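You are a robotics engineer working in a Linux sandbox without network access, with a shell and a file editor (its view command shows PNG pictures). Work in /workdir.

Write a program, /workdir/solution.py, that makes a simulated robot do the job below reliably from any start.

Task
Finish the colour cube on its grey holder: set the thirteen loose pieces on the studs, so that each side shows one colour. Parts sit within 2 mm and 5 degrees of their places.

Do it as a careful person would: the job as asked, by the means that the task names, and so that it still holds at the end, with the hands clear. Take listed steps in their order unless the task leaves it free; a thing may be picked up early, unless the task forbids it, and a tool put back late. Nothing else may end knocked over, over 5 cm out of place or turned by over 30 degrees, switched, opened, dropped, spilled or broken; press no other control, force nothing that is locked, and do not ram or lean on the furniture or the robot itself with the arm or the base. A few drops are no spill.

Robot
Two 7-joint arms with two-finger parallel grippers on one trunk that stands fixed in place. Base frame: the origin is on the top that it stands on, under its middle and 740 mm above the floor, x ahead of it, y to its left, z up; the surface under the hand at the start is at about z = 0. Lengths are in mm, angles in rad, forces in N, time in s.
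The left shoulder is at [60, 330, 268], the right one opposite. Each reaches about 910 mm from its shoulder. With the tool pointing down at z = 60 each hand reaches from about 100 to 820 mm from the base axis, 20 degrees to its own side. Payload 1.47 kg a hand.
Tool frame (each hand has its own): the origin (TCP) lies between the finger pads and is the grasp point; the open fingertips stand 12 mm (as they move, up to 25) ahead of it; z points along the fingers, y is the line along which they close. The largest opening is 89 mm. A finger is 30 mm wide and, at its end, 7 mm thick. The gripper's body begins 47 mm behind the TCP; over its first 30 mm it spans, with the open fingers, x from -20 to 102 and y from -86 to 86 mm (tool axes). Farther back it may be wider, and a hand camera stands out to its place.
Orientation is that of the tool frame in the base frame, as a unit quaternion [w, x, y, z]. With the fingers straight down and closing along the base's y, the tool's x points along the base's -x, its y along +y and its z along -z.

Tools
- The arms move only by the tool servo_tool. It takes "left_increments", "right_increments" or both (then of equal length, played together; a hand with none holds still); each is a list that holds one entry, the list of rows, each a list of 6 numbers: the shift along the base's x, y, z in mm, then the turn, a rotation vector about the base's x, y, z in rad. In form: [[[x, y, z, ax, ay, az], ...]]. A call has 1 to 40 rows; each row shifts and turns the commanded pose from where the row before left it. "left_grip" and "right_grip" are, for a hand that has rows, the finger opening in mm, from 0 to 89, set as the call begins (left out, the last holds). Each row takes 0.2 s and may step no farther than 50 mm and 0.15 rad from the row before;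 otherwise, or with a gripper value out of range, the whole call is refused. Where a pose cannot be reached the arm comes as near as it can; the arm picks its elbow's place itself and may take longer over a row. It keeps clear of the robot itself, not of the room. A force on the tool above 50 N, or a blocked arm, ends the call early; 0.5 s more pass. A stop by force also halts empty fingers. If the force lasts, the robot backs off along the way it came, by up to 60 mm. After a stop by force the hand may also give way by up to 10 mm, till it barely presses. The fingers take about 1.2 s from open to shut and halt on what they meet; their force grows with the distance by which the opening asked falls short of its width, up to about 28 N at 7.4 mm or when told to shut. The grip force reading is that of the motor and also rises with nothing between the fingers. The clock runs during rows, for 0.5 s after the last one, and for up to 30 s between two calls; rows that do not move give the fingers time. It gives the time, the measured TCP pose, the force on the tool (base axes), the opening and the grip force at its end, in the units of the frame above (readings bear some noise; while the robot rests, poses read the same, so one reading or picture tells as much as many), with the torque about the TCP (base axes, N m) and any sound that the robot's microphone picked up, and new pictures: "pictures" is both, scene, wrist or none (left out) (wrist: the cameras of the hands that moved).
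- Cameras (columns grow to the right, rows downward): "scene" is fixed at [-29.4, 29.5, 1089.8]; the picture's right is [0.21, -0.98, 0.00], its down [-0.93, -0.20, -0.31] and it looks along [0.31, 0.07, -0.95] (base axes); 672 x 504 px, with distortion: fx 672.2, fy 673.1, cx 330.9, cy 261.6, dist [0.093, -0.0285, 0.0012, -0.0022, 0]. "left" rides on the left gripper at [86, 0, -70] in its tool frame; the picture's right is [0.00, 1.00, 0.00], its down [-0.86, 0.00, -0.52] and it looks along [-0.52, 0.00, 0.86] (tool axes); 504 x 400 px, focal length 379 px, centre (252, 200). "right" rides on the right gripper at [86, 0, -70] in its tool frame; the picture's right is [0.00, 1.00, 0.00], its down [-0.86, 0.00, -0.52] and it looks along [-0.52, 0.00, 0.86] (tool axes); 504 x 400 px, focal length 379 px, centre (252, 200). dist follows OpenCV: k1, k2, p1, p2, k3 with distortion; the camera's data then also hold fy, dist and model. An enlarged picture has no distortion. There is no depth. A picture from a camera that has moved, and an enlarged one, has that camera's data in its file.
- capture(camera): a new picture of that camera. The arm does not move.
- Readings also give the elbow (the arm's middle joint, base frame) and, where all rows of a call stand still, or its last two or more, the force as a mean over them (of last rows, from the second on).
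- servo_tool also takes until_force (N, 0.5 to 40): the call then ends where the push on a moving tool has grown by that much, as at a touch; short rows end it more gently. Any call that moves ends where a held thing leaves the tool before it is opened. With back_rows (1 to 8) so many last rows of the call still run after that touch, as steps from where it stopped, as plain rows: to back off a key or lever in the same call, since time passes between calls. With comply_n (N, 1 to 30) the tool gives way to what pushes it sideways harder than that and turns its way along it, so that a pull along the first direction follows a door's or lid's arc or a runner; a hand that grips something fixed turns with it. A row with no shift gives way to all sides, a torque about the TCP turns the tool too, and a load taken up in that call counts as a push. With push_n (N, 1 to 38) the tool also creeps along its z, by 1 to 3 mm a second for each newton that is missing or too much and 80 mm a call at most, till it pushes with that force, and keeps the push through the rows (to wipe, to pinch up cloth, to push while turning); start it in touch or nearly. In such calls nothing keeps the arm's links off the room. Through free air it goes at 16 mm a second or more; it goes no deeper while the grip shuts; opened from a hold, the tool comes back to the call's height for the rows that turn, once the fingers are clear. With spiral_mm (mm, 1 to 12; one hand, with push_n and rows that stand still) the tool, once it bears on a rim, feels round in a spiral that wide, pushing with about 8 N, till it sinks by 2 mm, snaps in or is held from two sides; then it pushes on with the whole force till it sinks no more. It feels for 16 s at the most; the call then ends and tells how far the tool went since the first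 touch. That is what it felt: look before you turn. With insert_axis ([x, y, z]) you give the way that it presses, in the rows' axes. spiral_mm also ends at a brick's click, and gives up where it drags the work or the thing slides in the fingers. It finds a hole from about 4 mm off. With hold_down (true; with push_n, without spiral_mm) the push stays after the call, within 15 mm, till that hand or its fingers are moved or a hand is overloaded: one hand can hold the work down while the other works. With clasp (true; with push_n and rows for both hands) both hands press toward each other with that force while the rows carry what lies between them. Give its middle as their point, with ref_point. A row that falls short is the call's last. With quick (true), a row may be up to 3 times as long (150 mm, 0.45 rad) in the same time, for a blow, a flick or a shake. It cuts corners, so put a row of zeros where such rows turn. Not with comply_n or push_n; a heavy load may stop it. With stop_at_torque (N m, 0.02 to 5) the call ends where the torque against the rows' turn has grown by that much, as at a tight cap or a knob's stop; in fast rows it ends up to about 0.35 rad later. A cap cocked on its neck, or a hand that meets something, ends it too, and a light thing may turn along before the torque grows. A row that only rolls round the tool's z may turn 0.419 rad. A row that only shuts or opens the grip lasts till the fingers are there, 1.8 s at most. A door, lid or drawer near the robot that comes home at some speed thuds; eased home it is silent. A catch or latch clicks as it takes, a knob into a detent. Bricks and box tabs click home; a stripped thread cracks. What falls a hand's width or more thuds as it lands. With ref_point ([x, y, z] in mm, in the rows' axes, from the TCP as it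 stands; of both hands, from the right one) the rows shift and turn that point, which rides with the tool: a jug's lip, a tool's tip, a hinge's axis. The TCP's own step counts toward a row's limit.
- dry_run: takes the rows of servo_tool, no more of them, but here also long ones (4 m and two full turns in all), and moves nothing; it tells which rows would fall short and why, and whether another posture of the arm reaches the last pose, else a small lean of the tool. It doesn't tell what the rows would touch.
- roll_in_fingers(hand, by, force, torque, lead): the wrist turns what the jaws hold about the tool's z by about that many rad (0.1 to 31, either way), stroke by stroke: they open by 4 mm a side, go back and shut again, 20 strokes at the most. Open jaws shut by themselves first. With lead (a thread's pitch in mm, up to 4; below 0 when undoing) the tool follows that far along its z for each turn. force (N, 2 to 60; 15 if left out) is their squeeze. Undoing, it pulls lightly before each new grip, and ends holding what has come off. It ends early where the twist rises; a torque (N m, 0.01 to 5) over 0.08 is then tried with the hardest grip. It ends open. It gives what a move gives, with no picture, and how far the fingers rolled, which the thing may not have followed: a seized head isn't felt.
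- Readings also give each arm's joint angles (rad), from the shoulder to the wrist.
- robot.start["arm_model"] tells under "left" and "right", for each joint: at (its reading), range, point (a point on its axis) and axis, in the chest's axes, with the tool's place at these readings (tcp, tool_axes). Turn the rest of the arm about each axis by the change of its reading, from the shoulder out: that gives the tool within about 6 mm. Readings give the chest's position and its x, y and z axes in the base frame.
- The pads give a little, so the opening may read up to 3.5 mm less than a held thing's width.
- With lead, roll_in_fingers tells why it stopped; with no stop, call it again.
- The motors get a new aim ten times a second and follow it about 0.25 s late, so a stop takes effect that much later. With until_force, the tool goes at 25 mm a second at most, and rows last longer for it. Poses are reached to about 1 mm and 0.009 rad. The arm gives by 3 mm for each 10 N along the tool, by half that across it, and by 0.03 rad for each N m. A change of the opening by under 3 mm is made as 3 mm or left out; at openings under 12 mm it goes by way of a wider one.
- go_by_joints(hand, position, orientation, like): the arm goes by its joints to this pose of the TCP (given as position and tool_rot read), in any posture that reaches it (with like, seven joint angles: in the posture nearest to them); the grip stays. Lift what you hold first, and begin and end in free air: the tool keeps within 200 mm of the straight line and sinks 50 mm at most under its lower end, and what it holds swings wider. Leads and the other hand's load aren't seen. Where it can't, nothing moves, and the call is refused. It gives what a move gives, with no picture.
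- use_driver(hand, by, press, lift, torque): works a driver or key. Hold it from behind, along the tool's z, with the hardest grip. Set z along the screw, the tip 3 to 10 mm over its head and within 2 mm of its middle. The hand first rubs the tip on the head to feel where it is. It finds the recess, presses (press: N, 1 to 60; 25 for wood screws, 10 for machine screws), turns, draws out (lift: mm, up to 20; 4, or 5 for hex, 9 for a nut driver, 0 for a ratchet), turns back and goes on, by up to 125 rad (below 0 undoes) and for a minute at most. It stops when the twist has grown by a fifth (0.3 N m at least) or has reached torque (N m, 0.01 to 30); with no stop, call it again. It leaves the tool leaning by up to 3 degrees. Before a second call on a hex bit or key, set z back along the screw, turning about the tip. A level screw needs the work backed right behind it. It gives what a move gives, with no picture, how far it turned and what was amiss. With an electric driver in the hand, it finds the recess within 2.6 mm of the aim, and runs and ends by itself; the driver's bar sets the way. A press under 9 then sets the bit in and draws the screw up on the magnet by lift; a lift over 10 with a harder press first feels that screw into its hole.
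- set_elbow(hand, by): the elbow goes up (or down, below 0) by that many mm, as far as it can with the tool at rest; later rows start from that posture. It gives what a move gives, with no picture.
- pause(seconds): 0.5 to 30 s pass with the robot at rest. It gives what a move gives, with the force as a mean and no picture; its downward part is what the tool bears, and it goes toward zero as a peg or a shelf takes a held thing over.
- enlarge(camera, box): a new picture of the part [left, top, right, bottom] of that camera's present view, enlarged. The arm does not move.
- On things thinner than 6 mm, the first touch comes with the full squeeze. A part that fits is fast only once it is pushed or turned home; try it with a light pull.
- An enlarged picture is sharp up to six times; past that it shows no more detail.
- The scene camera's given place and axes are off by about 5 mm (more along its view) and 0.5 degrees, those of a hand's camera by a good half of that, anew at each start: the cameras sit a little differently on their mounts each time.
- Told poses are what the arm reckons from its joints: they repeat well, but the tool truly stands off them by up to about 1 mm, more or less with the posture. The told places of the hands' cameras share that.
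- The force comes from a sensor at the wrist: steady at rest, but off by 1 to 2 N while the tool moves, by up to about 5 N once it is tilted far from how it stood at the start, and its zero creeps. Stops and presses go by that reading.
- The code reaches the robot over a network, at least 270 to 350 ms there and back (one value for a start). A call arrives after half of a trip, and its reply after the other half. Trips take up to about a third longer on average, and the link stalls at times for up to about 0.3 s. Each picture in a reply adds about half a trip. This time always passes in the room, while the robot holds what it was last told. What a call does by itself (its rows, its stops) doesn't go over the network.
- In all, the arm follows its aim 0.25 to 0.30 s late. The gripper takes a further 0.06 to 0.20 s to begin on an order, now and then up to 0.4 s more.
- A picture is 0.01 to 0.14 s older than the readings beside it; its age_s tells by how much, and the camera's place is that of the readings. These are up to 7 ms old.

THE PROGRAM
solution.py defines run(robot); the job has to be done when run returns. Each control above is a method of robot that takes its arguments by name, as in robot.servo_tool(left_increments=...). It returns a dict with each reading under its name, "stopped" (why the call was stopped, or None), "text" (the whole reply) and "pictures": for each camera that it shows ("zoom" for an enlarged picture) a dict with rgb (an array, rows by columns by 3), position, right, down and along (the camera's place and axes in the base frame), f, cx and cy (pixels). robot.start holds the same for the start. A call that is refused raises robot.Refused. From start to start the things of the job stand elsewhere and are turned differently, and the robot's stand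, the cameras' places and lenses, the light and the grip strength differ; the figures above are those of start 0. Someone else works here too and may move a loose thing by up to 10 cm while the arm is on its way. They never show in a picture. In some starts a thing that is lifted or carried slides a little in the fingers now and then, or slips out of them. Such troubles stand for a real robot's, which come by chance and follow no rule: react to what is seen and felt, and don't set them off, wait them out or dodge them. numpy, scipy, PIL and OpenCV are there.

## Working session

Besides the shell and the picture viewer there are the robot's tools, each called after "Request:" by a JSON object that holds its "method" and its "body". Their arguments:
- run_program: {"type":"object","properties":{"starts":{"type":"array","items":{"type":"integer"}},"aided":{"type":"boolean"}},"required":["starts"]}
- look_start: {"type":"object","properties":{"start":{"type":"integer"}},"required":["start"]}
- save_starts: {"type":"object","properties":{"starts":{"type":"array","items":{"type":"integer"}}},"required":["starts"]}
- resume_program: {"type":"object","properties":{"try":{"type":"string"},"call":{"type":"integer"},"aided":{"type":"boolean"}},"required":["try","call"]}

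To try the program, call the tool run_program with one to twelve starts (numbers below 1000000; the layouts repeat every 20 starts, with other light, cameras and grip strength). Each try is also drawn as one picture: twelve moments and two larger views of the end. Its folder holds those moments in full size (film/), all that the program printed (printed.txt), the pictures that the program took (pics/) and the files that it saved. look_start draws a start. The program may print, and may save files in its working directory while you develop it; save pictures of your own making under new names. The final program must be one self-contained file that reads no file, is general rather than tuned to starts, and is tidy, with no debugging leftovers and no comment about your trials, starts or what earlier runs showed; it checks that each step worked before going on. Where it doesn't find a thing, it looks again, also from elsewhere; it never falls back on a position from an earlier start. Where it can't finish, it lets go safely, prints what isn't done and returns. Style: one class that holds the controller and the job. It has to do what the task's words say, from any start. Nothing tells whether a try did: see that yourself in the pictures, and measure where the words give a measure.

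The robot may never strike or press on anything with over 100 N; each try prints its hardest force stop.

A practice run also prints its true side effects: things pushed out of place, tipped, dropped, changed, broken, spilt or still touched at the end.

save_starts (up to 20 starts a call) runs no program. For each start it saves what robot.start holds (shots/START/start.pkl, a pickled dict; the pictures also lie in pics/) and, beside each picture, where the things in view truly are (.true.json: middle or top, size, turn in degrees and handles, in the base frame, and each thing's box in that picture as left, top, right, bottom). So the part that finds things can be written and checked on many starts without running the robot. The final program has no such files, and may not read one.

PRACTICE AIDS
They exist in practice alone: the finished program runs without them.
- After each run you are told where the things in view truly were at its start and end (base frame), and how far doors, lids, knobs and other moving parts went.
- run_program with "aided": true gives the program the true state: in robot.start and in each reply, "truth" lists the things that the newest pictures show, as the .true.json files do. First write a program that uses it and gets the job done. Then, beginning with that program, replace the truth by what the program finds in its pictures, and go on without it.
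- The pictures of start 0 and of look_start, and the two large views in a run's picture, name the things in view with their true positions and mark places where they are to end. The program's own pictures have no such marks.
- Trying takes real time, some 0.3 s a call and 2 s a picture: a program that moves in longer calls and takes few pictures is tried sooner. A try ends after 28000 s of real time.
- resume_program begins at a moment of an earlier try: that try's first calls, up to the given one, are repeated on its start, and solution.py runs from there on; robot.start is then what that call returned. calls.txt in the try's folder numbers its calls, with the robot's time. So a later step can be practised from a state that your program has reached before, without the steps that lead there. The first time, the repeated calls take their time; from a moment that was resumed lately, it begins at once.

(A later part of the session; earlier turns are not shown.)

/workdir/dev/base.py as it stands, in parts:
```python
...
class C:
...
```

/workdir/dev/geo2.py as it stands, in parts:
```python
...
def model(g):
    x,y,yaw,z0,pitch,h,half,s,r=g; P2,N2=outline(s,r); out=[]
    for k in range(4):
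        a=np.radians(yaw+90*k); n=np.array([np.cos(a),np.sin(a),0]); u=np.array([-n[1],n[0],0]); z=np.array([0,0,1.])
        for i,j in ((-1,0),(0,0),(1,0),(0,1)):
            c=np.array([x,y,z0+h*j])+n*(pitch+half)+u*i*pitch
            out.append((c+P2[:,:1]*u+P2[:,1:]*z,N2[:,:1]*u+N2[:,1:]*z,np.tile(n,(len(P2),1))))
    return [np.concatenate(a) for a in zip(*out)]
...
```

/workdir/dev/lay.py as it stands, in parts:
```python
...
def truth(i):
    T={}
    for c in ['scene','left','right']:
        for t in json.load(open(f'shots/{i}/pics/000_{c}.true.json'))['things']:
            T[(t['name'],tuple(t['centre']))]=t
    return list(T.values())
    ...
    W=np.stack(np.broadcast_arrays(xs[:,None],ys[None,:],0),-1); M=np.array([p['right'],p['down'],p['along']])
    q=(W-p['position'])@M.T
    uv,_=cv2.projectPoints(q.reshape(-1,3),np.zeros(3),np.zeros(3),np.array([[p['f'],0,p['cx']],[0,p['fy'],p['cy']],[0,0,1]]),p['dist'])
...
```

View /workdir/view/a.png

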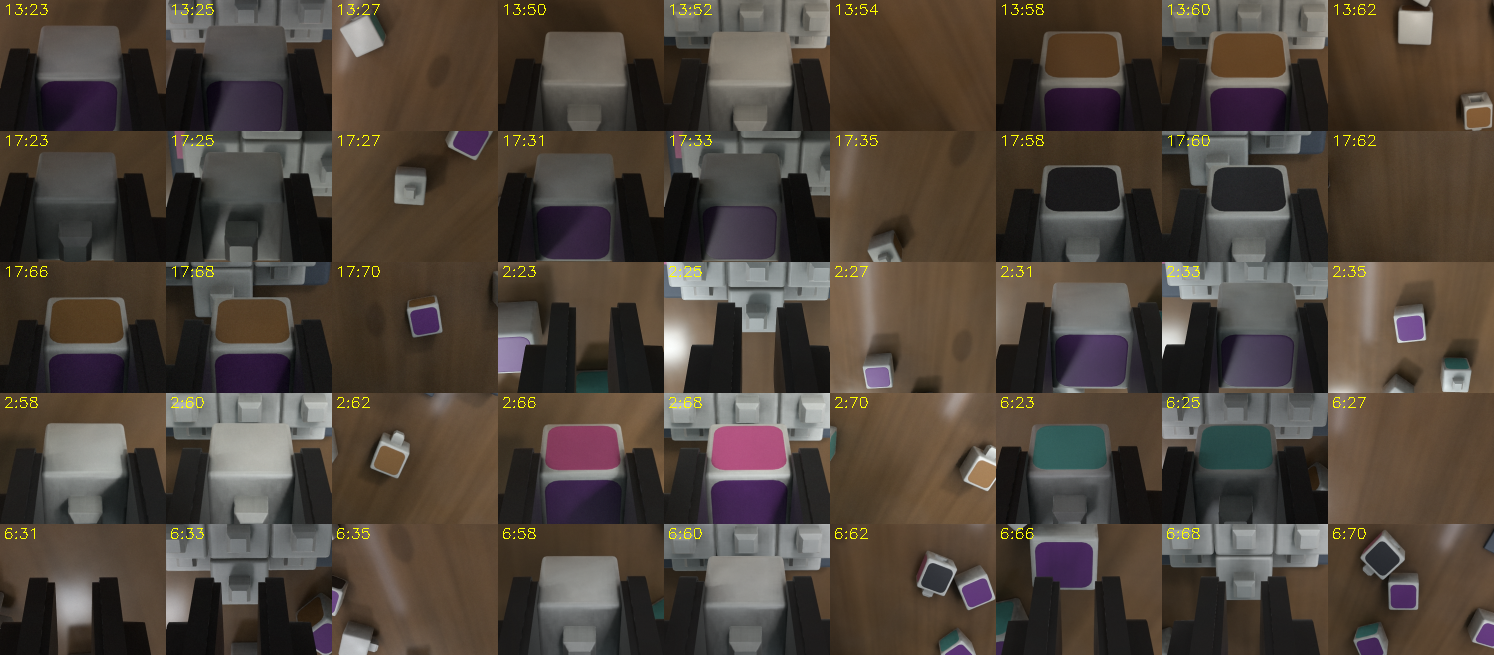

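```bash
cd /workdir; cat > dev/vis.py <<'EOF'
import itertools
from types import SimpleNamespace

import cv2
import numpy as np
from scipy.optimize import least_squares
from scipy.spatial.transform import Rotation

HALF = np.array([12.0, 12.0, 12.4])
BEVEL = 1.3
PITCH = 24.8
DECK = 18.0
STICKER, STICKER_CORNER = 10.2, 4.0
UP = np.array([0.0, 0.0, 1.0])
FACES = np.array([[1, 0, 0], [0, 1, 0], [-1, 0, 0], [0, -1, 0], [0, 0, 1], [0, 0, -1]], float)
BODY_CONTRAST = np.array([-0.9, 0.0, 1.6])
STICKER_CONTRAST = np.array([-0.2, -0.5, -0.3])


def turn(x=0.0, y=0.0, z=0.0):
    return Rotation.from_rotvec([x, y, z]).as_matrix()


def unit(v):
    return v / np.linalg.norm(v, axis=-1, keepdims=True)


def project(view, points):
    q = (points - view.eye) @ view.axes
    return view.f * q[..., :2] / np.maximum(q[..., 2:], 1.0) + view.centre


def in_picture(view, pixels, margin=2):
    rows, columns = view.rgb.shape[:2]
    return ((pixels >= margin) & (pixels <= np.array([columns, rows]) - 1 - margin)).all(-1)


def sample(image, pixels):
    flat = pixels.reshape(-1, 2).astype(np.float32)
    padded = np.resize(flat, (len(flat) // 1024 + 1, 1024, 2))
    values = cv2.remap(image, padded, None, cv2.INTER_LINEAR, borderMode=cv2.BORDER_REPLICATE)
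    return values.reshape(-1, *image.shape[2:])[:len(flat)].reshape(*pixels.shape[:-1], *image.shape[2:])


def blocked(eye, points, boxes, length=1.0):
    hit = np.zeros(len(points), bool)
    for origin, axes, half in boxes:
        start, step = (eye - origin) @ axes, (points - eye) @ axes + 1e-9
        a, b = (-half - start) / step, (half - start) / step
        near, far = np.minimum(a, b).max(1), np.maximum(a, b).min(1)
        hit |= (near < far) & (near < length) & (far > 0)
    return hit


def face_axes(normal):
    across = np.roll(normal, 1)
    return across, np.cross(normal, across)


def outline(eye, origin, axes, stickers=(), body=True):
    """rows: point, tangent, outward, contrast"""
    eye = (eye - origin) @ axes
    parts = [np.zeros((0, 4, 3))]

    def add(*columns):
        parts.append(np.stack(np.broadcast_arrays(*columns), 1))

    for a, b in itertools.combinations(FACES, 2):
        if not body or a @ b != 0:
            continue
        along = np.cross(a, b)
        core = (a + b) * (HALF - BEVEL)
        sight = eye - core
        if (sight @ a) * (sight @ b) < 0:
            out = unit(np.cross(along, sight))
            out *= np.sign(out @ (a + b))
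            add(core + BEVEL * out + np.linspace(-9, 9, 9)[:, None] * along, along, out, BODY_CONTRAST)
    for normal in FACES[list(stickers)]:
        centre = normal * (HALF + 0.1)
        if unit(eye - centre) @ normal > 0.25:
            u, v = face_axes(normal)
            straight = STICKER - STICKER_CORNER
            for out, along in ((u, v), (v, -u), (-u, -v), (-v, u)):
                add(centre + STICKER * out + np.linspace(-straight, straight, 6)[:, None] * along,
                    along, out, STICKER_CONTRAST)
                diagonal = unit(out + along)
                add((centre + straight * (out + along) + STICKER_CORNER * diagonal)[None],
                    unit(along - out), diagonal, STICKER_CONTRAST)
    edges = np.concatenate(parts)
    edges[:, :3] = edges[:, :3] @ axes.T
    edges[:, 0] += origin
    return edges


def edge_normals(view, edges):
    pixels = project(view, edges[:, 0])
    along = unit(project(view, edges[:, 0] + 0.1 * edges[:, 1]) - pixels)
    normal = along[:, ::-1] * [1, -1]
    outward = project(view, edges[:, 0] + 0.1 * edges[:, 2]) - pixels
    return pixels, along, normal * np.sign((normal * outward).sum(1))[:, None]


def pixels_per_mm(view, point):
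    return view.f / max((point - view.eye) @ view.axes[:, 2], 1.0)


def search(view, model, origin, guesses, shifts, step):
    """Best of the orientations `guesses` and offsets `shifts`."""
    reach = max(0.8, 0.6 * step * pixels_per_mm(view, origin))
    image = cv2.GaussianBlur(view.rgb, (0, 0), 0.7 * reach)
    best = (-np.inf, origin, guesses[0])
    for axes in guesses:
        edges = model(origin, axes)
        if len(edges) < 12:
            continue
        normal = edge_normals(view, edges)[2] * reach
        pixels = project(view, edges[:, 0] + shifts[:, None])
        inner, outer = sample(image, pixels - normal), sample(image, pixels + normal)
        strength = ((inner - outer) * edges[:, 3]).sum(-1) / ((inner + outer).mean(-1) + 30)
        score = np.tanh(4 * strength).mean(1)
        if score.max() > best[0]:
            best = (score.max(), origin + shifts[score.argmax()], axes)
    return best


def find_edges(view, edges, span):
    pixels, along, normal = edge_normals(view, edges)
    scale = pixels_per_mm(view, edges[:, 0].mean(0))
    count = int(np.ceil(max(1.5, span * scale) * 2)) + 2
    offsets = np.arange(-count, count + 1) / 2
    line = pixels[:, None] + offsets[:, None] * normal[:, None]
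    profile = np.mean([sample(view.smooth, line + k * scale * along[:, None]) for k in (-0.6, 0, 0.6)], 0)
    level = (profile * edges[:, None, 3]).sum(-1)
    slope = (level[:, :-2] - level[:, 2:])
    peak = (slope * np.exp(-0.5 * (offsets[1:-1] / offsets[-1]) ** 2))[:, 1:-1].argmax(1) + 1
    rows = np.arange(len(edges))
    before, top, after = slope[rows, peak - 1], slope[rows, peak], slope[rows, peak + 1]
    shift = np.clip(0.5 * (before - after) / np.minimum(before - 2 * top + after, -1e-6), -1, 1)
    found = pixels + (offsets[peak + 1] + shift / 2)[:, None] * normal
    good = (top > 1.0 + 0.025 * profile.mean((1, 2))) & (top >= np.maximum(before, after) - 0.1)
    return found, normal, good


def refine(view, model, origin, axes, freedom, frame=np.eye(3), spans=(2.5, 1.5, 0.8)):
    def pose(x):
        x = x * freedom
        return origin + frame @ x[:3], turn(*frame @ x[3:]) @ axes

    x, support = np.zeros(6), 0.0
    scale = pixels_per_mm(view, origin)
    noise = max(0.3, 0.1 * scale)
    for span in spans:
        place, attitude = pose(x)
        edges = model(place, attitude)
        if len(edges) < 12:
            return 0.0, place, attitude
        found, normal, good = find_edges(view, edges, span)
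        local = (edges[good, 0] - place) @ attitude

        def misfit(x):
            place, attitude = pose(x)
            return np.r_[((project(view, local @ attitude.T + place) - found[good]) * normal[good]).sum(1) / noise, x]

        result = least_squares(misfit, x, loss="soft_l1" if span == spans[0] else "cauchy", max_nfev=15)
        x = result.x
        support = np.sum(np.abs(result.fun[:-6]) * noise < max(0.7, 0.45 * scale)) / len(edges)
    return (support, *pose(x))


def grid(radius, step, axes=np.eye(3)[:2]):
    ticks = np.arange(-int(radius / step), int(radius / step) + 1) * step
    return np.array(list(itertools.product(ticks, repeat=len(axes)))) @ axes


def make_view(picture, mount=np.zeros(6)):
    axes = np.array([picture["right"], picture["down"], picture["along"]]).T
    rgb = picture["rgb"].astype(np.float32)
    return SimpleNamespace(rgb=rgb, smooth=cv2.GaussianBlur(rgb, (0, 0), 0.8), f=picture["f"],
                           centre=np.array([picture["cx"], picture["cy"]]) - 0.5,
                           eye=picture["position"] + axes @ mount[:3], axes=axes @ turn(*mount[3:]))


BUILT = [(i, j, 0) for i in (-1, 0, 1) for j in (-1, 0, 1)] + [(0, 0, 1), (1, 0, 1), (-1, 0, 1), (0, 1, 1), (0, -1, 1)]


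def cell_centre(origin, axes, cell):
    return origin + axes @ (np.array(cell) * PITCH + [0, 0, DECK + HALF[2]])


def cube_outline(view, cells, origin, axes):
    parts = []
    boxes = {c: (cell_centre(origin, axes, c), axes, HALF + 0.5) for c in cells}
    for cell, box in boxes.items():
        stickers = [k for k in range(4) if FACES[k] @ cell == 1]
        others = [b for c, b in boxes.items() if c != cell]
        edges = outline(view.eye, box[0], axes, stickers)
        body = edges[:, 3, 2] > 0
        parts.append(edges[~np.where(body, blocked(view.eye, edges[:, 0] + edges[:, 2], others, 9), blocked(view.eye, edges[:, 0], others))])
    edges = np.concatenate(parts)
    return edges[in_picture(view, project(view, edges[:, 0]), 4)]
EOF
cat > dev/t_cube.py <<'EOF'
import pickle,glob,sys,time,json
import vis
from vis import *
from lay import truth
np.set_printoptions(precision=2,suppress=True,linewidth=200)
out={}
for f in sorted(glob.glob('runs/007*/log.pkl')):
    st=int(f.split('start')[1].split('/')[0]); L=pickle.load(open(f,'rb')); lf=[t for t in truth(st) if 'leaf' in t['name']][0]
    for h in ('right','left'):
        t0=time.time(); pics=[l for l in L if l['tag']=='cube' and l['hand']==h]; poses=[]
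        o0=np.array([lf['centre'][0]-294,lf['centre'][1],0.])
        for l in pics:
            v=make_view(l); m=lambda o,a:cube_outline(v,BUILT,o,a)
            s,o,a=search(v,m,o0,[turn(z=k) for k in np.radians([-6,-3,0,3,6])],grid(20,2),2)
            q,o,a=refine(v,m,o,a,np.array([5,5,4,.005,.005,.1])); poses.append((o,a,v,q))
        def obs_of(v,o,a,span):
            e=cube_outline(v,BUILT,o,a); fd,n,g=find_edges(v,e,span); return (e[g,0]-o)@a,fd[g],n[g],e[g,3,2]>0
        obs=[obs_of(v,o,a,.8) for o,a,v,q in poses]
        def mis(x):
            r=[x[:3]/3,x[3:6]/.005,x[11:]/.03,[x[9]/3,x[10]/.01]]
            for k,((o,a,v,q),(P,fd,n,b)) in enumerate(zip(poses,obs)):
                w=SimpleNamespace(f=v.f,centre=v.centre,eye=v.eye+v.axes@x[:3]+x[11+3*k:14+3*k],axes=v.axes@turn(*x[3:6]))
                r.append(((project(w,(P*(1+x[10]*0))@turn(z=x[8]).T+[x[6],x[7],0])-fd)*n).sum(1)/.4)
            return np.concatenate(r)
        x=np.zeros(23); x[6:8]=np.mean([p[0][:2] for p in poses],0)
        r=least_squares(mis,x,loss='soft_l1',x_scale='jac'); x=r.x
        print(st,h,'q',np.array([p[3] for p in poses]),'mount',x[:3],x[3:6]*1000,'cube',x[6:8],np.degrees(x[8]).round(2),'rms',np.std(r.fun[20:]).round(2),round(time.time()-t0,1),'shift',np.abs(x[11:]).max().round(2))
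        out[st,h]=x
pickle.dump(out,open('dev/cal.pkl','wb'))
ims=[]
for (o,a,v,q) in poses[:2]:
    im=cv2.resize(v.rgb[100:380,110:394,::-1].astype(np.uint8),None,fx=2.6,fy=2.6,interpolation=2); im=cv2.convertScaleAbs(im,alpha=1.4)
    for p in project(v,cube_outline(v,BUILT,o,a)[:,0]): cv2.circle(im,tuple(np.round((p+.5-[110,100])*2.6-.5).astype(int).tolist()),1,(0,255,0),-1)
    ims.append(im)
cv2.imwrite('view/a.png',np.hstack(ims))
EOF
python3 dev/t_cube.py
```

```text
13 right q [0.76 0.64 0.75 0.71] mount [1.16 1.21 5.36] [ 3.61 -0.66 -0.26] cube [340.11 -59.09] 0.14 rms 1.18 0.9 shift 0.13
13 left q [0.77 0.55 0.83 0.72] mount [-0.32 -1.07  4.22] [ 4.34 -6.44 -1.04] cube [336.38 -59.75] 0.08 rms 1.17 0.8 shift 0.19
17 right q [0.85 0.61 0.69 0.69] mount [2.01 1.78 2.48] [-0.28 -2.86 -3.74] cube [338.58 -61.31] 0.06 rms 1.01 0.8 shift 0.16
17 left q [0.69 0.66 0.86 0.72] mount [-1.35 -1.04  3.97] [4.57 0.24 0.46] cube [339.16 -57.88] 0.24 rms 1.16 0.8 shift 0.09
2 right q [0.88 0.75 0.78 0.84] mount [-3.27  1.42 -0.5 ] [-4.31 -2.01 -0.02] cube [288.79  38.8 ] -0.14 rms 0.89 0.8 shift 0.07
2 left q [0.68 0.61 0.84 0.71] mount [-0.88 -0.65  4.8 ] [-0.73  3.03  1.31] cube [290.18  41.65] -0.04 rms 1.15 0.8 shift 0.29
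6 right q [0.83 0.71 0.81 0.77] mount [ 2.08 -1.26  3.94] [-1.79  4.2   1.94] cube [337.68  90.51] 0.15 rms 0.9 0.8 shift 0.27
6 left q [0.74 0.7  0.86 0.77] mount [-0.07 -0.39  0.63] [1.41 2.06 1.06] cube [340.67  89.04] 0.3 rms 1.06 0.8 shift 0.06
```

View /workdir/view/a.png

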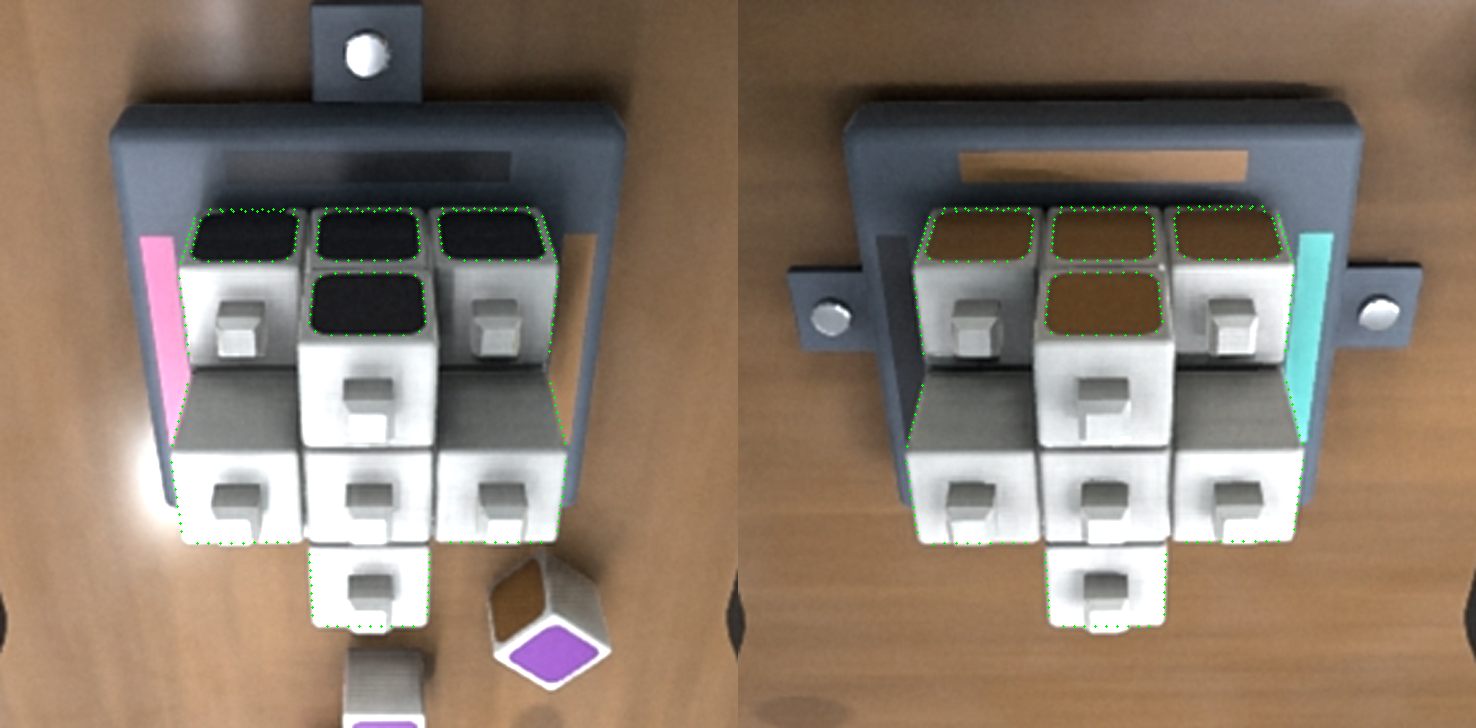

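```bash
cd /workdir; cat > dev/t_geo3.py <<'EOF'
import pickle,glob
import vis
from vis import *
np.set_printoptions(precision=2,suppress=True,linewidth=200)
cal=pickle.load(open('dev/cal.pkl','rb')); D=[]
for f in sorted(glob.glob('runs/007*/log.pkl')):
    st=int(f.split('start')[1].split('/')[0]); L=pickle.load(open(f,'rb'))
    for h in ('right','left'):
        x=cal[st,h]; o=np.r_[x[6:8],0]; a=turn(z=x[8]); obs=[]
        for l in [l for l in L if l['tag']=='cube' and l['hand']==h]:
            v=make_view(l,x[:6]); e=cube_outline(v,BUILT,o,a); fd,n,g=find_edges(v,e,.8); e=e[g]
            P=(e[:,0]-o)@a-[0,0,DECK+12.4]; C=np.array(BUILT)*PITCH; k=np.abs(P[:,None]-C).max(2).argmin(1)
            obs.append((make_view(l),np.array(BUILT)[k],P-C[k],e[:,2]@a,e[:,3,2]>0,fd[g],n[g]))
        D.append((x,obs))
def mis(X):
    p,hh,deck,body,stk,df=X[:6]; r=[]
    for i,(x0,obs) in enumerate(D):
        x=X[6+10*i:16+10*i]; r+=[x[:3]/2,x[3:6]/.004,x[9:]/1]
        for v,cell,loc,out,b,fd,n in obs:
            w=SimpleNamespace(f=v.f*(1+df),centre=v.centre,eye=v.eye+v.axes@x[:3],axes=v.axes@turn(*x[3:6]))
            P=cell*[p,p,hh]+loc+out*np.where(b,body,stk)[:,None]+[0,0,deck+12.4+x[9]]
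            r.append(((project(w,P@turn(z=x[8]).T+[x[6],x[7],0])-fd)*n).sum(1)/.4)
    return np.concatenate(r+[[df/.002]])
X=np.r_[24.8,24.8,18,0,0,0,np.concatenate([np.r_[x[:9],0] for x,_ in D])]
r=least_squares(mis,X,loss='soft_l1',x_scale='jac'); print(r.x[:6],r.x[5],np.std(r.fun)); print(r.x[6:].reshape(-1,10)*[1,1,1,1e3,1e3,1e3,1,1,57.3,1])
EOF
python3 dev/t_geo3.py
```

```text
[25.4  25.46 16.79  0.42  0.2   0.  ] 0.001414755775578145 1.0127194183221957
[[  1.39   0.37   1.15   5.74  -1.39   1.06 340.11 -59.09   0.05  -0.41]
 [ -0.25  -1.43  -0.28   8.17  -6.7   -0.55 336.36 -59.71   0.07   0.  ]
 [  1.84   0.7   -1.25   2.39  -1.67  -3.53 338.89 -61.71   0.05  -1.15]
 [ -1.2   -1.59  -0.95   6.23  -0.77   0.23 339.48 -58.24   0.26   0.41]
 [ -3.33   0.7   -4.39  -0.06  -2.04   0.27 288.81  38.79  -0.16  -1.02]
 [ -0.97  -0.47  -1.17   1.74   3.22   0.39 290.16  41.73   0.03   1.64]
 [  2.66  -1.4   -1.22   1.4    2.27   4.59 337.68  90.44  -0.04   0.64]
 [ -0.07  -0.85  -4.12   4.36   2.01   0.92 340.66  89.05   0.32   0.08]]
```

```bash
cd /workdir; cat > dev/t_geo3.py <<'EOF'
import pickle,glob
import vis
from vis import *
np.set_printoptions(precision=2,suppress=True,linewidth=200)
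cal=pickle.load(open('dev/cal.pkl','rb')); D=[]
def add(x,pics):
    o=np.r_[x[6:8],0]; a=turn(z=x[8]); obs=[]
    for l in pics:
        v=make_view(l,x[:6]); m=lambda o,a:cube_outline(v,BUILT,o,a)
        if len(m(o,a))<100: continue
        s,o2,a2=search(v,m,o,[a],grid(8,1),1); q,o2,a2=refine(v,m,o2,a2,np.array([5,5,4,.005,.005,.1]))
        if q<.5: continue
        e=m(o2,a2); fd,n,g=find_edges(v,e,.8); e=e[g]
        P=(e[:,0]-o2)@a2-[0,0,DECK+12.4]; C=np.array(BUILT)*PITCH; k=np.abs(P[:,None]-C).max(2).argmin(1)
        obs.append((make_view(l),np.array(BUILT)[k],P-C[k],e[:,2]@a2,e[:,3,2]>0,fd[g],n[g],pixels_per_mm(v,o2)))
    D.append((x,obs)); print(len(obs),end=' ')
for f in sorted(glob.glob('runs/007*/log.pkl')):
    st=int(f.split('start')[1].split('/')[0]); L=pickle.load(open(f,'rb'))
    for h in ('right','left'): add(cal[st,h],[l for l in L if l['tag'] in('cube','survey','overview') and l['hand']==h])
add(np.r_[2.86,-.85,0,.005,0.0005,-.002,338.87,89.77,.01],pickle.load(open('runs/003_start0/log.pkl','rb')))
def mis(X):
    p,hh,deck,body,stk,df,bpx,spx=X[:8]; r=[]
    for i,(x0,obs) in enumerate(D):
        x=X[8+10*i:18+10*i]; r+=[x[:3]/2,x[3:6]/.004,x[9:]/1]
        for v,cell,loc,out,b,fd,n,sc in obs:
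            w=SimpleNamespace(f=v.f*(1+df),centre=v.centre,eye=v.eye+v.axes@x[:3],axes=v.axes@turn(*x[3:6]))
            P=cell*[p,p,hh]+loc+out*np.where(b,body,stk)[:,None]+[0,0,deck+12.4+x[9]]
            r.append((((project(w,P@turn(z=x[8]).T+[x[6],x[7],0])-fd)*n).sum(1)+np.where(b,bpx,spx))/.4)
    return np.concatenate(r+[[df/.00002]])
X=np.r_[24.8,24.8,18,0,0,0,0,0,np.concatenate([np.r_[x[:9],0] for x,_ in D])]
r=least_squares(mis,X,loss='soft_l1',x_scale='jac'); print(r.x[:8],np.std(r.fun)); print(r.x[8:].reshape(-1,10)*[1,1,1,1e3,1e3,1e3,1,1,57.3,1])
EOF
python3 dev/t_geo3.py
```

```text
7 6 6 6 7 6 7 6 16 [25.03 24.95 19.1   0.22  0.21  0.    0.04 -0.31] 1.441557299612094
[[  1.27   1.12   2.58   2.36  -0.63   2.02 340.09 -59.1   -0.03  -0.42]
 [ -0.2   -1.29   1.85   2.79  -7.19  -1.77 336.36 -59.74   0.13  -0.51]
 [  2.35   1.56   0.08   0.18  -4.    -1.54 338.7  -61.55  -0.11  -1.29]
 [ -0.94  -0.27   0.26   4.56  -1.65   2.15 339.28 -58.06   0.13   0.8 ]
 [ -3.82   1.56  -2.8   -2.92   0.1   -3.08 288.79  38.81   0.03  -0.98]
 [ -1.04   0.86  -0.16  -1.23   3.85   1.76 290.18  41.69  -0.03   2.48]
 [  2.19  -0.04  -0.2   -0.05   4.37   3.82 337.67  90.44  -0.     1.03]
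 [  0.61  -0.33  -2.51   0.24  -0.55   5.22 340.67  89.06   0.03  -0.1 ]
 [  4.13  -1.74  -2.98   0.24  -4.23   7.97 338.87  89.82  -0.15   0.16]]
```

```bash
cd /workdir; sed -i 's/^HALF = .*/HALF = np.array([12.2, 12.2, 12.5])/; s/^PITCH = .*/PITCH = 25.0/; s/^STICKER, STICKER_CORNER = .*/STICKER, STICKER_CORNER = 10.3, 4.0/' dev/vis.py; python3 dev/t_cube.py; cat >> dev/vis.py <<'EOF'


MAP_STEP = 4.0
MAP = np.stack(np.meshgrid(np.arange(-40, 800, MAP_STEP), np.arange(-800, 800, MAP_STEP), [0.0], indexing="ij"), -1)[:, :, 0]


def tint(rgb):
    red, green, blue = np.moveaxis(np.log(rgb + 8), -1, 0)
    return np.stack([blue - red, 1.5 * green - 0.75 * (red + blue)], -1)


def off_table(view):
    """0 where the picture shows bare wood, 1 where it shows anything else."""
    tints = tint(view.smooth)
    wood = tints[(tints[..., 0] < -0.3) & (np.abs(tints[..., 1]) < 0.25)]
    if len(wood) < 100:
        return np.ones(tints.shape[:2], np.float32)
    return np.clip(np.linalg.norm(tints - np.median(wood, 0), axis=-1) / 0.2 - 1, 0, 1).astype(np.float32)


def disc_mean(image, seen, inner, outer):
    radius = np.linalg.norm(grid(outer, MAP_STEP), axis=1)
    side = int(round(len(radius) ** 0.5))
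    kernel = ((radius >= inner) & (radius <= outer)).reshape(side, side).astype(np.float32)
    weight = cv2.filter2D(seen.astype(np.float32), -1, kernel, borderType=cv2.BORDER_CONSTANT)
    total = cv2.filter2D(image * seen, -1, kernel, borderType=cv2.BORDER_CONSTANT)
    return total / np.maximum(weight, 0.5), weight / kernel.sum()


def finger_boxes(tcp, tool, opening):
    tip = np.interp(opening, [0, 20, 40, 60, 89], [24.6, 25.4, 24.4, 21.3, 12.4])
    return [(tcp + tool @ [0, side * (opening / 2 + wide), tip - back - 40], tool, np.array([deep, wide + 1, 42]))
            for side in (-1, 1) for wide, back, deep in ((5, 0, 17), (8, 15, 18), (22, 35, 21))]


def spots(view, boxes):
    points = MAP + HALF * UP
    pixels = project(view, points)
    seen = in_picture(view, pixels)
    seen[seen] = ~blocked(view.eye, points[seen], boxes)
    thing = sample(off_table(view), pixels)
    core, core_seen = disc_mean(thing, seen, 0, 13)
    ring, ring_seen = disc_mean(thing, seen, 24, 34)
    score = (core - ring) * (core > 0.5) * (core_seen > 0.95) * (ring_seen > 0.4)
    peaks = (score > 0.3) & (score == cv2.dilate(score, np.ones((9, 9))))
    out = []
    for p, s in sorted(zip(points[peaks].tolist(), score[peaks]), key=lambda t: -t[1]):
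        if all(np.linalg.norm(np.array(p) - q) > 16 for q, _ in out):
            out.append((np.array(p), s))
    return out


ON_TABLE = np.array([5, 5, 0.3, 0.003, 0.003, 0.3])


def fit_piece(view, origin, boxes, radius=8):
    def model(o, a, stickers=()):
        e = outline(view.eye, o, a, stickers)
        return e[in_picture(view, project(view, e[:, 0]), 3) & ~blocked(view.eye, e[:, 0], boxes, 9)]
    s, o, a = search(view, model, origin, [turn(z=k) for k in np.radians(np.arange(0, 90, 7.5))], grid(radius, 1.5), 1.5)
    q, o, a = refine(view, model, o, a, ON_TABLE)
    return s, q, o, a


RING = np.array([(u, v) for u in (-7.5, -3.75, 0, 3.75, 7.5) for v in (-7.5, -3.75, 0, 3.75, 7.5) if max(abs(u), abs(v)) > 7]) * 0.97


def face_colour(view, origin, axes, k, boxes):
    n = FACES[k]; u, v = face_axes(n)
    pts = origin + (n * HALF + RING @ np.array([u, v])) @ axes.T
    cosine = unit(view.eye - pts.mean(0)) @ (axes @ n)
    pix = project(view, pts); ok = in_picture(view, pix) & ~blocked(view.eye, pts, boxes)
    if cosine < 0.2 or ok.mean() < 0.7:
        return None
    t = np.linspace(-6, 6, 5)
    rim = np.concatenate([n * HALF * 0.995 + s * 11.25 * a + t[:, None] * b for s in (-1, 1) for a, b in ((u, v), (v, u))]) @ axes.T + origin
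    return np.median(sample(view.smooth, pix[ok]), 0), np.median(sample(view.rgb, project(view, rim)), 0), cosine
EOF
cat > dev/t_piece.py <<'EOF'
import pickle,glob,sys,time,json
from vis import *
from lay import truth
np.set_printoptions(precision=2,suppress=True,linewidth=200)
cal=pickle.load(open('dev/cal.pkl','rb'))
CELLS=[(1,1,1),(1,-1,1),(-1,1,1),(-1,-1,1),(0,0,2),(-1,0,2),(1,0,2),(0,1,2),(0,-1,2),(1,1,2),(1,-1,2),(-1,1,2),(-1,-1,2)]
SIDE=['brown','black','pink','teal']
rows=[];col=[]
for f in sorted(glob.glob('runs/007*/log.pkl')):
    st=int(f.split('start')[1].split('/')[0]); L=pickle.load(open(f,'rb')); T0=[t for t in json.load(open(f'shots/{st}/pics/000_scene.true.json'))['things'] if 'piece' in t['name']]; assert len(T0)==13
    for i,l in enumerate(L):
        if l['tag'] not in('survey','overview','piece','pre','prez'): continue
        x=cal[st,l['hand']]; v=make_view(l,x[:6]); q=l['q']; tool=Rotation.from_quat([*q[1:],q[0]]).as_matrix()
        boxes=finger_boxes(np.array(l['tcp']),tool,l['opening'])+[(cell_centre(np.r_[x[6:8],0],np.eye(3),c),np.eye(3),HALF+1) for c in BUILT]
        T=[t for t in l['truth'] if 'piece' in t['name']]; t0=time.time()
        cand=spots(v,boxes) if l['tag'] in('survey','overview','pre') else [(np.r_[l['aim'][:2],12.5]+[2,-2,0],1)]
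        hit=set()
        for p,sc in cand:
            s,q,o,a=fit_piece(v,p,boxes)
            d=[np.hypot(*(t['centre'][:2]-o[:2])) for t in T]; k=int(np.argmin(d)) if T else 0
            if T and d[k]<15:
                t=T[k]; hit.add(k); yaw=np.degrees(np.arctan2(a[1,0],a[0,0])); dy=(yaw-t['yaw']+45)%90-45
                rows.append((l['tag'],st,i,1,sc,s,q,d[k],dy))
                m=[j for j,u in enumerate(T0) if u['centre']==t['centre']]
                if m and abs(dy)<8 and d[k]<6:
                    cell=CELLS[m[0]]; n=int(round((yaw-t['yaw']-90)/90))%4
                    for face in range(5):
                        c=face_colour(v,o,a,face,boxes)
                        if c is not None:
                            sd=(face+n)%4
                            name=('purple' if cell[2]==2 else 'white') if face==4 else SIDE[sd] if FACES[sd]@cell==1 else 'white'
                            col.append((name,l['tag'],st,l['hand'],i,face,*c))
            else: rows.append((l['tag'],st,i,0,sc,s,q,o[0],o[1]))
        if l['tag'] in('survey','overview','pre'):
            for k,t in enumerate(T):
                P=np.array([t['centre']]); 
                if k not in hit and in_picture(v,project(v,P),20).all() and not blocked(v.eye,P,boxes).any(): print('miss',st,i,t['name'],t['centre'],project(v,P))
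pickle.dump(col,open('dev/col.pkl','wb'))
for tag in ('overview','survey','piece','pre','prez'):
    R=np.array([r[1:] for r in rows if r[0]==tag]); g=R[R[:,2]==1]; b=R[R[:,2]==0]
    print(tag,len(g),'spot',np.percentile(g[:,3],[0,10,50]),'s',np.percentile(g[:,4],[0,10,50]),'q',np.percentile(g[:,5],[0,10,50]),'d',np.percentile(g[:,6],[50,90,100]),'yaw',np.percentile(np.abs(g[:,7]),[50,90,100]))
    if len(b): print('   false',len(b),'s',np.sort(b[:,4])[-6:],'q',np.sort(b[:,5])[-6:]); print(b[np.argsort(-b[:,4]*b[:,5])[:3]])
    print(g[(g[:,6]>5)|(np.abs(g[:,7])>6)][:8])
EOF
time python3 dev/t_piece.py
```

```text
13 right q [0.77 0.66 0.74 0.71] mount [1.17 0.54 3.05] [ 1.18 -0.62 -0.25] cube [340.11 -59.08] 0.14 rms 1.07 0.8 shift 0.15
13 left q [0.78 0.64 0.82 0.69] mount [-0.38 -1.48  1.93] [ 3.54 -6.18 -0.91] cube [336.37 -59.75] 0.08 rms 1.09 0.8 shift 0.18
17 right q [0.85 0.6  0.68 0.68] mount [2.04 1.39 0.15] [-1.28 -2.8  -3.4 ] cube [338.7  -61.48] 0.03 rms 0.96 0.8 shift 0.17
17 left q [0.64 0.65 0.87 0.71] mount [-1.42 -1.42  1.62] [3.8  0.49 0.8 ] cube [339.31 -58.04] 0.23 rms 1.08 0.8 shift 0.05
2 right q [0.87 0.33 0.8  0.84] mount [-4.64  1.63 -2.69] [-2.78  3.48 -3.83] cube [288.91  38.68] 0.07 rms 1.84 0.8 shift 6.58
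2 left q [0.71 0.6  0.83 0.7 ] mount [-0.88 -1.23  2.49] [-2.53  2.99  1.33] cube [290.18  41.66] -0.04 rms 1.09 0.8 shift 0.3
6 right q [0.86 0.7  0.8  0.79] mount [ 2.13 -1.78  1.69] [-3.15  4.    1.92] cube [337.68  90.52] 0.15 rms 0.92 0.8 shift 0.29
6 left q [0.75 0.68 0.84 0.73] mount [-0.06 -0.87 -1.7 ] [0.18 1.98 0.89] cube [340.67  89.05] 0.32 rms 1.05 0.8 shift 0.05
miss 17 6 studded piece [366.0, -350.0, 17.0] [[349.06 175.9 ]]
miss 17 41 plain piece [248.0, -61.0, 12.0] [[431.31 263.79]]
miss 2 46 corner piece [404.0, 109.0, 12.0] [[318.57 270.96]]
miss 6 46 edge piece [312.0, 226.0, 12.0] [[200.73 225.43]]
overview 41 spot [0.71 0.91 0.99] s [0.32 0.42 0.55] q [0.44 0.54 0.74] d [2.55 4.73 9.74] yaw [0.55 1.52 2.83]
   false 55 s [0.39 0.41 0.42 0.42 0.45 0.49] q [0.64 0.68 0.68 0.69 0.74 0.74]
[[  2.     0.     0.     0.53   0.42   0.74 326.26  -4.65]
 [  2.     0.     0.     0.59   0.41   0.74 251.4   -3.7 ]
 [  6.     0.     0.     0.68   0.42   0.62 379.41 129.76]]
[[17.    0.    1.    1.    0.5   0.54  8.32 -1.35]
 [17.    0.    1.    0.98  0.46  0.68  5.21 -0.59]
 [17.    0.    1.    0.83  0.39  0.54  9.74  1.36]
 [ 6.    0.    1.    1.    0.53  0.44  8.29 -0.31]]
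survey 189 spot [0.37 0.82 0.98] s [0.18 0.37 0.54] q [0.26 0.57 0.81] d [ 2.02  4.35 14.53] yaw [ 0.68  2.46 41.54]
   false 312 s [0.41 0.42 0.44 0.44 0.44 0.46] q [0.66 0.66 0.66 0.67 0.67 0.69]
[[ 17.    41.     0.     0.55   0.44   0.67 529.73 152.24]
 [  6.    36.     0.     0.7    0.46   0.63 339.51 147.58]
 [  6.    46.     0.     0.5    0.42   0.6  383.41  57.91]]
[[13.    1.    1.    0.82  0.5   0.8   6.69  2.09]
 [13.    6.    1.    0.99  0.4   0.39 11.28  0.58]
 [13.    6.    1.    0.37  0.18  0.26 11.92 41.54]
 [13.   33.    1.    0.99  0.4   0.41 12.94 -0.89]
 [13.   38.    1.    0.85  0.33  0.57  5.66  0.79]
 [13.   38.    1.    0.82  0.46  0.63  3.02  9.99]
 [17.   11.    1.    0.79  0.49  0.81  5.14  1.06]
 [17.   36.    1.    0.98  0.5   0.94 11.77  0.7 ]]
piece 96 spot [1. 1. 1.] s [0.33 0.48 0.67] q [0.39 0.82 1.  ] d [1.89 3.16 6.45] yaw [0.19 0.57 1.12]
[[ 2.   12.    1.    1.    0.44  0.39  5.48  0.15]
 [ 6.   43.    1.    1.    0.41  0.39  6.45  0.09]]
pre 33 spot [0.54 0.71 0.97] s [0.22 0.42 0.69] q [0.32 0.74 0.98] d [1.84 3.02 7.11] yaw [ 0.29  1.15 37.51]
   false 15 s [0.35 0.39 0.4  0.41 0.41 0.44] q [0.24 0.42 0.51 0.55 0.76 0.79]
[[  6.    63.     0.     0.48   0.41   0.79 380.   131.97]
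 [  2.    55.     0.     0.63   0.41   0.76 251.79  84.08]
 [  2.    55.     0.     0.77   0.44   0.55 289.7  102.05]]
[[ 17.    55.     1.     0.7    0.34   0.32   7.11 -25.61]
 [  2.    63.     1.     0.68   0.37   0.82   5.42   0.43]
 [  6.    63.     1.     0.85   0.73   0.74   3.04  23.56]
 [  6.    63.     1.     0.67   0.22   0.59   3.27  37.51]]
prez 14 spot [1. 1. 1.] s [0.59 0.68 0.76] q [0.98 1.   1.  ] d [1.73 2.29 2.68] yaw [0.14 0.38 0.38]
   false 1 s [0.03] q [0.]
[[   2.     21.      0.      1.      0.03    0.    297.5  -124.5 ]]
[]
real	0m27.442s
user	0m27.463s
sys	0m0.132s
```

```bash
cd /workdir; cat > dev/show.py <<'EOF'
import cv2,numpy as np
def crop(m,v,o,edges,text,size=44,w=187):
    c=m.project(v,o); r=size/2*m.pixels_per_mm(v,o)*1.4; k=w/(2*r)
    M=np.array([[k,0,w/2-k*c[0]],[0,k,w/2-k*c[1]]]); im=cv2.warpAffine(np.clip(v.rgb[...,::-1]*1.4,0,255).astype(np.uint8),M,(w,w),flags=cv2.INTER_CUBIC)
    if len(edges):
        for p in (m.project(v,edges[:,0])-c)*k+w/2: cv2.circle(im,(int(p[0]),int(p[1])),1,(0,255,0),-1)
    cv2.putText(im,text,(2,12),0,.4,(0,255,255),1); return im
def sheet(ims,cols=8,name='view/a.png'):
    ims=list(ims)
    while len(ims)%cols: ims.append(0*ims[0])
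    cv2.imwrite(name,np.vstack([np.hstack(ims[k:k+cols]) for k in range(0,len(ims),cols)]))
EOF
sed -i 's/^rows=\[\];col=\[\]/import vis,show\nrows=[];col=[];ims=[]/; s/^                m=\[j for/                if (d[k]>5.5 or abs(dy)>6 or q<.45): ims.append(show.crop(vis,v,o,outline(v.eye,o,a),f"{st}:{i} s{s:.2f} q{q:.2f} d{d[k]:.0f}"))\n&/' dev/t_piece.py; echo 'show.sheet(ims[:32])' >> dev/t_piece.py; python3 dev/t_piece.py >/dev/null
```

```text
(no output)
```

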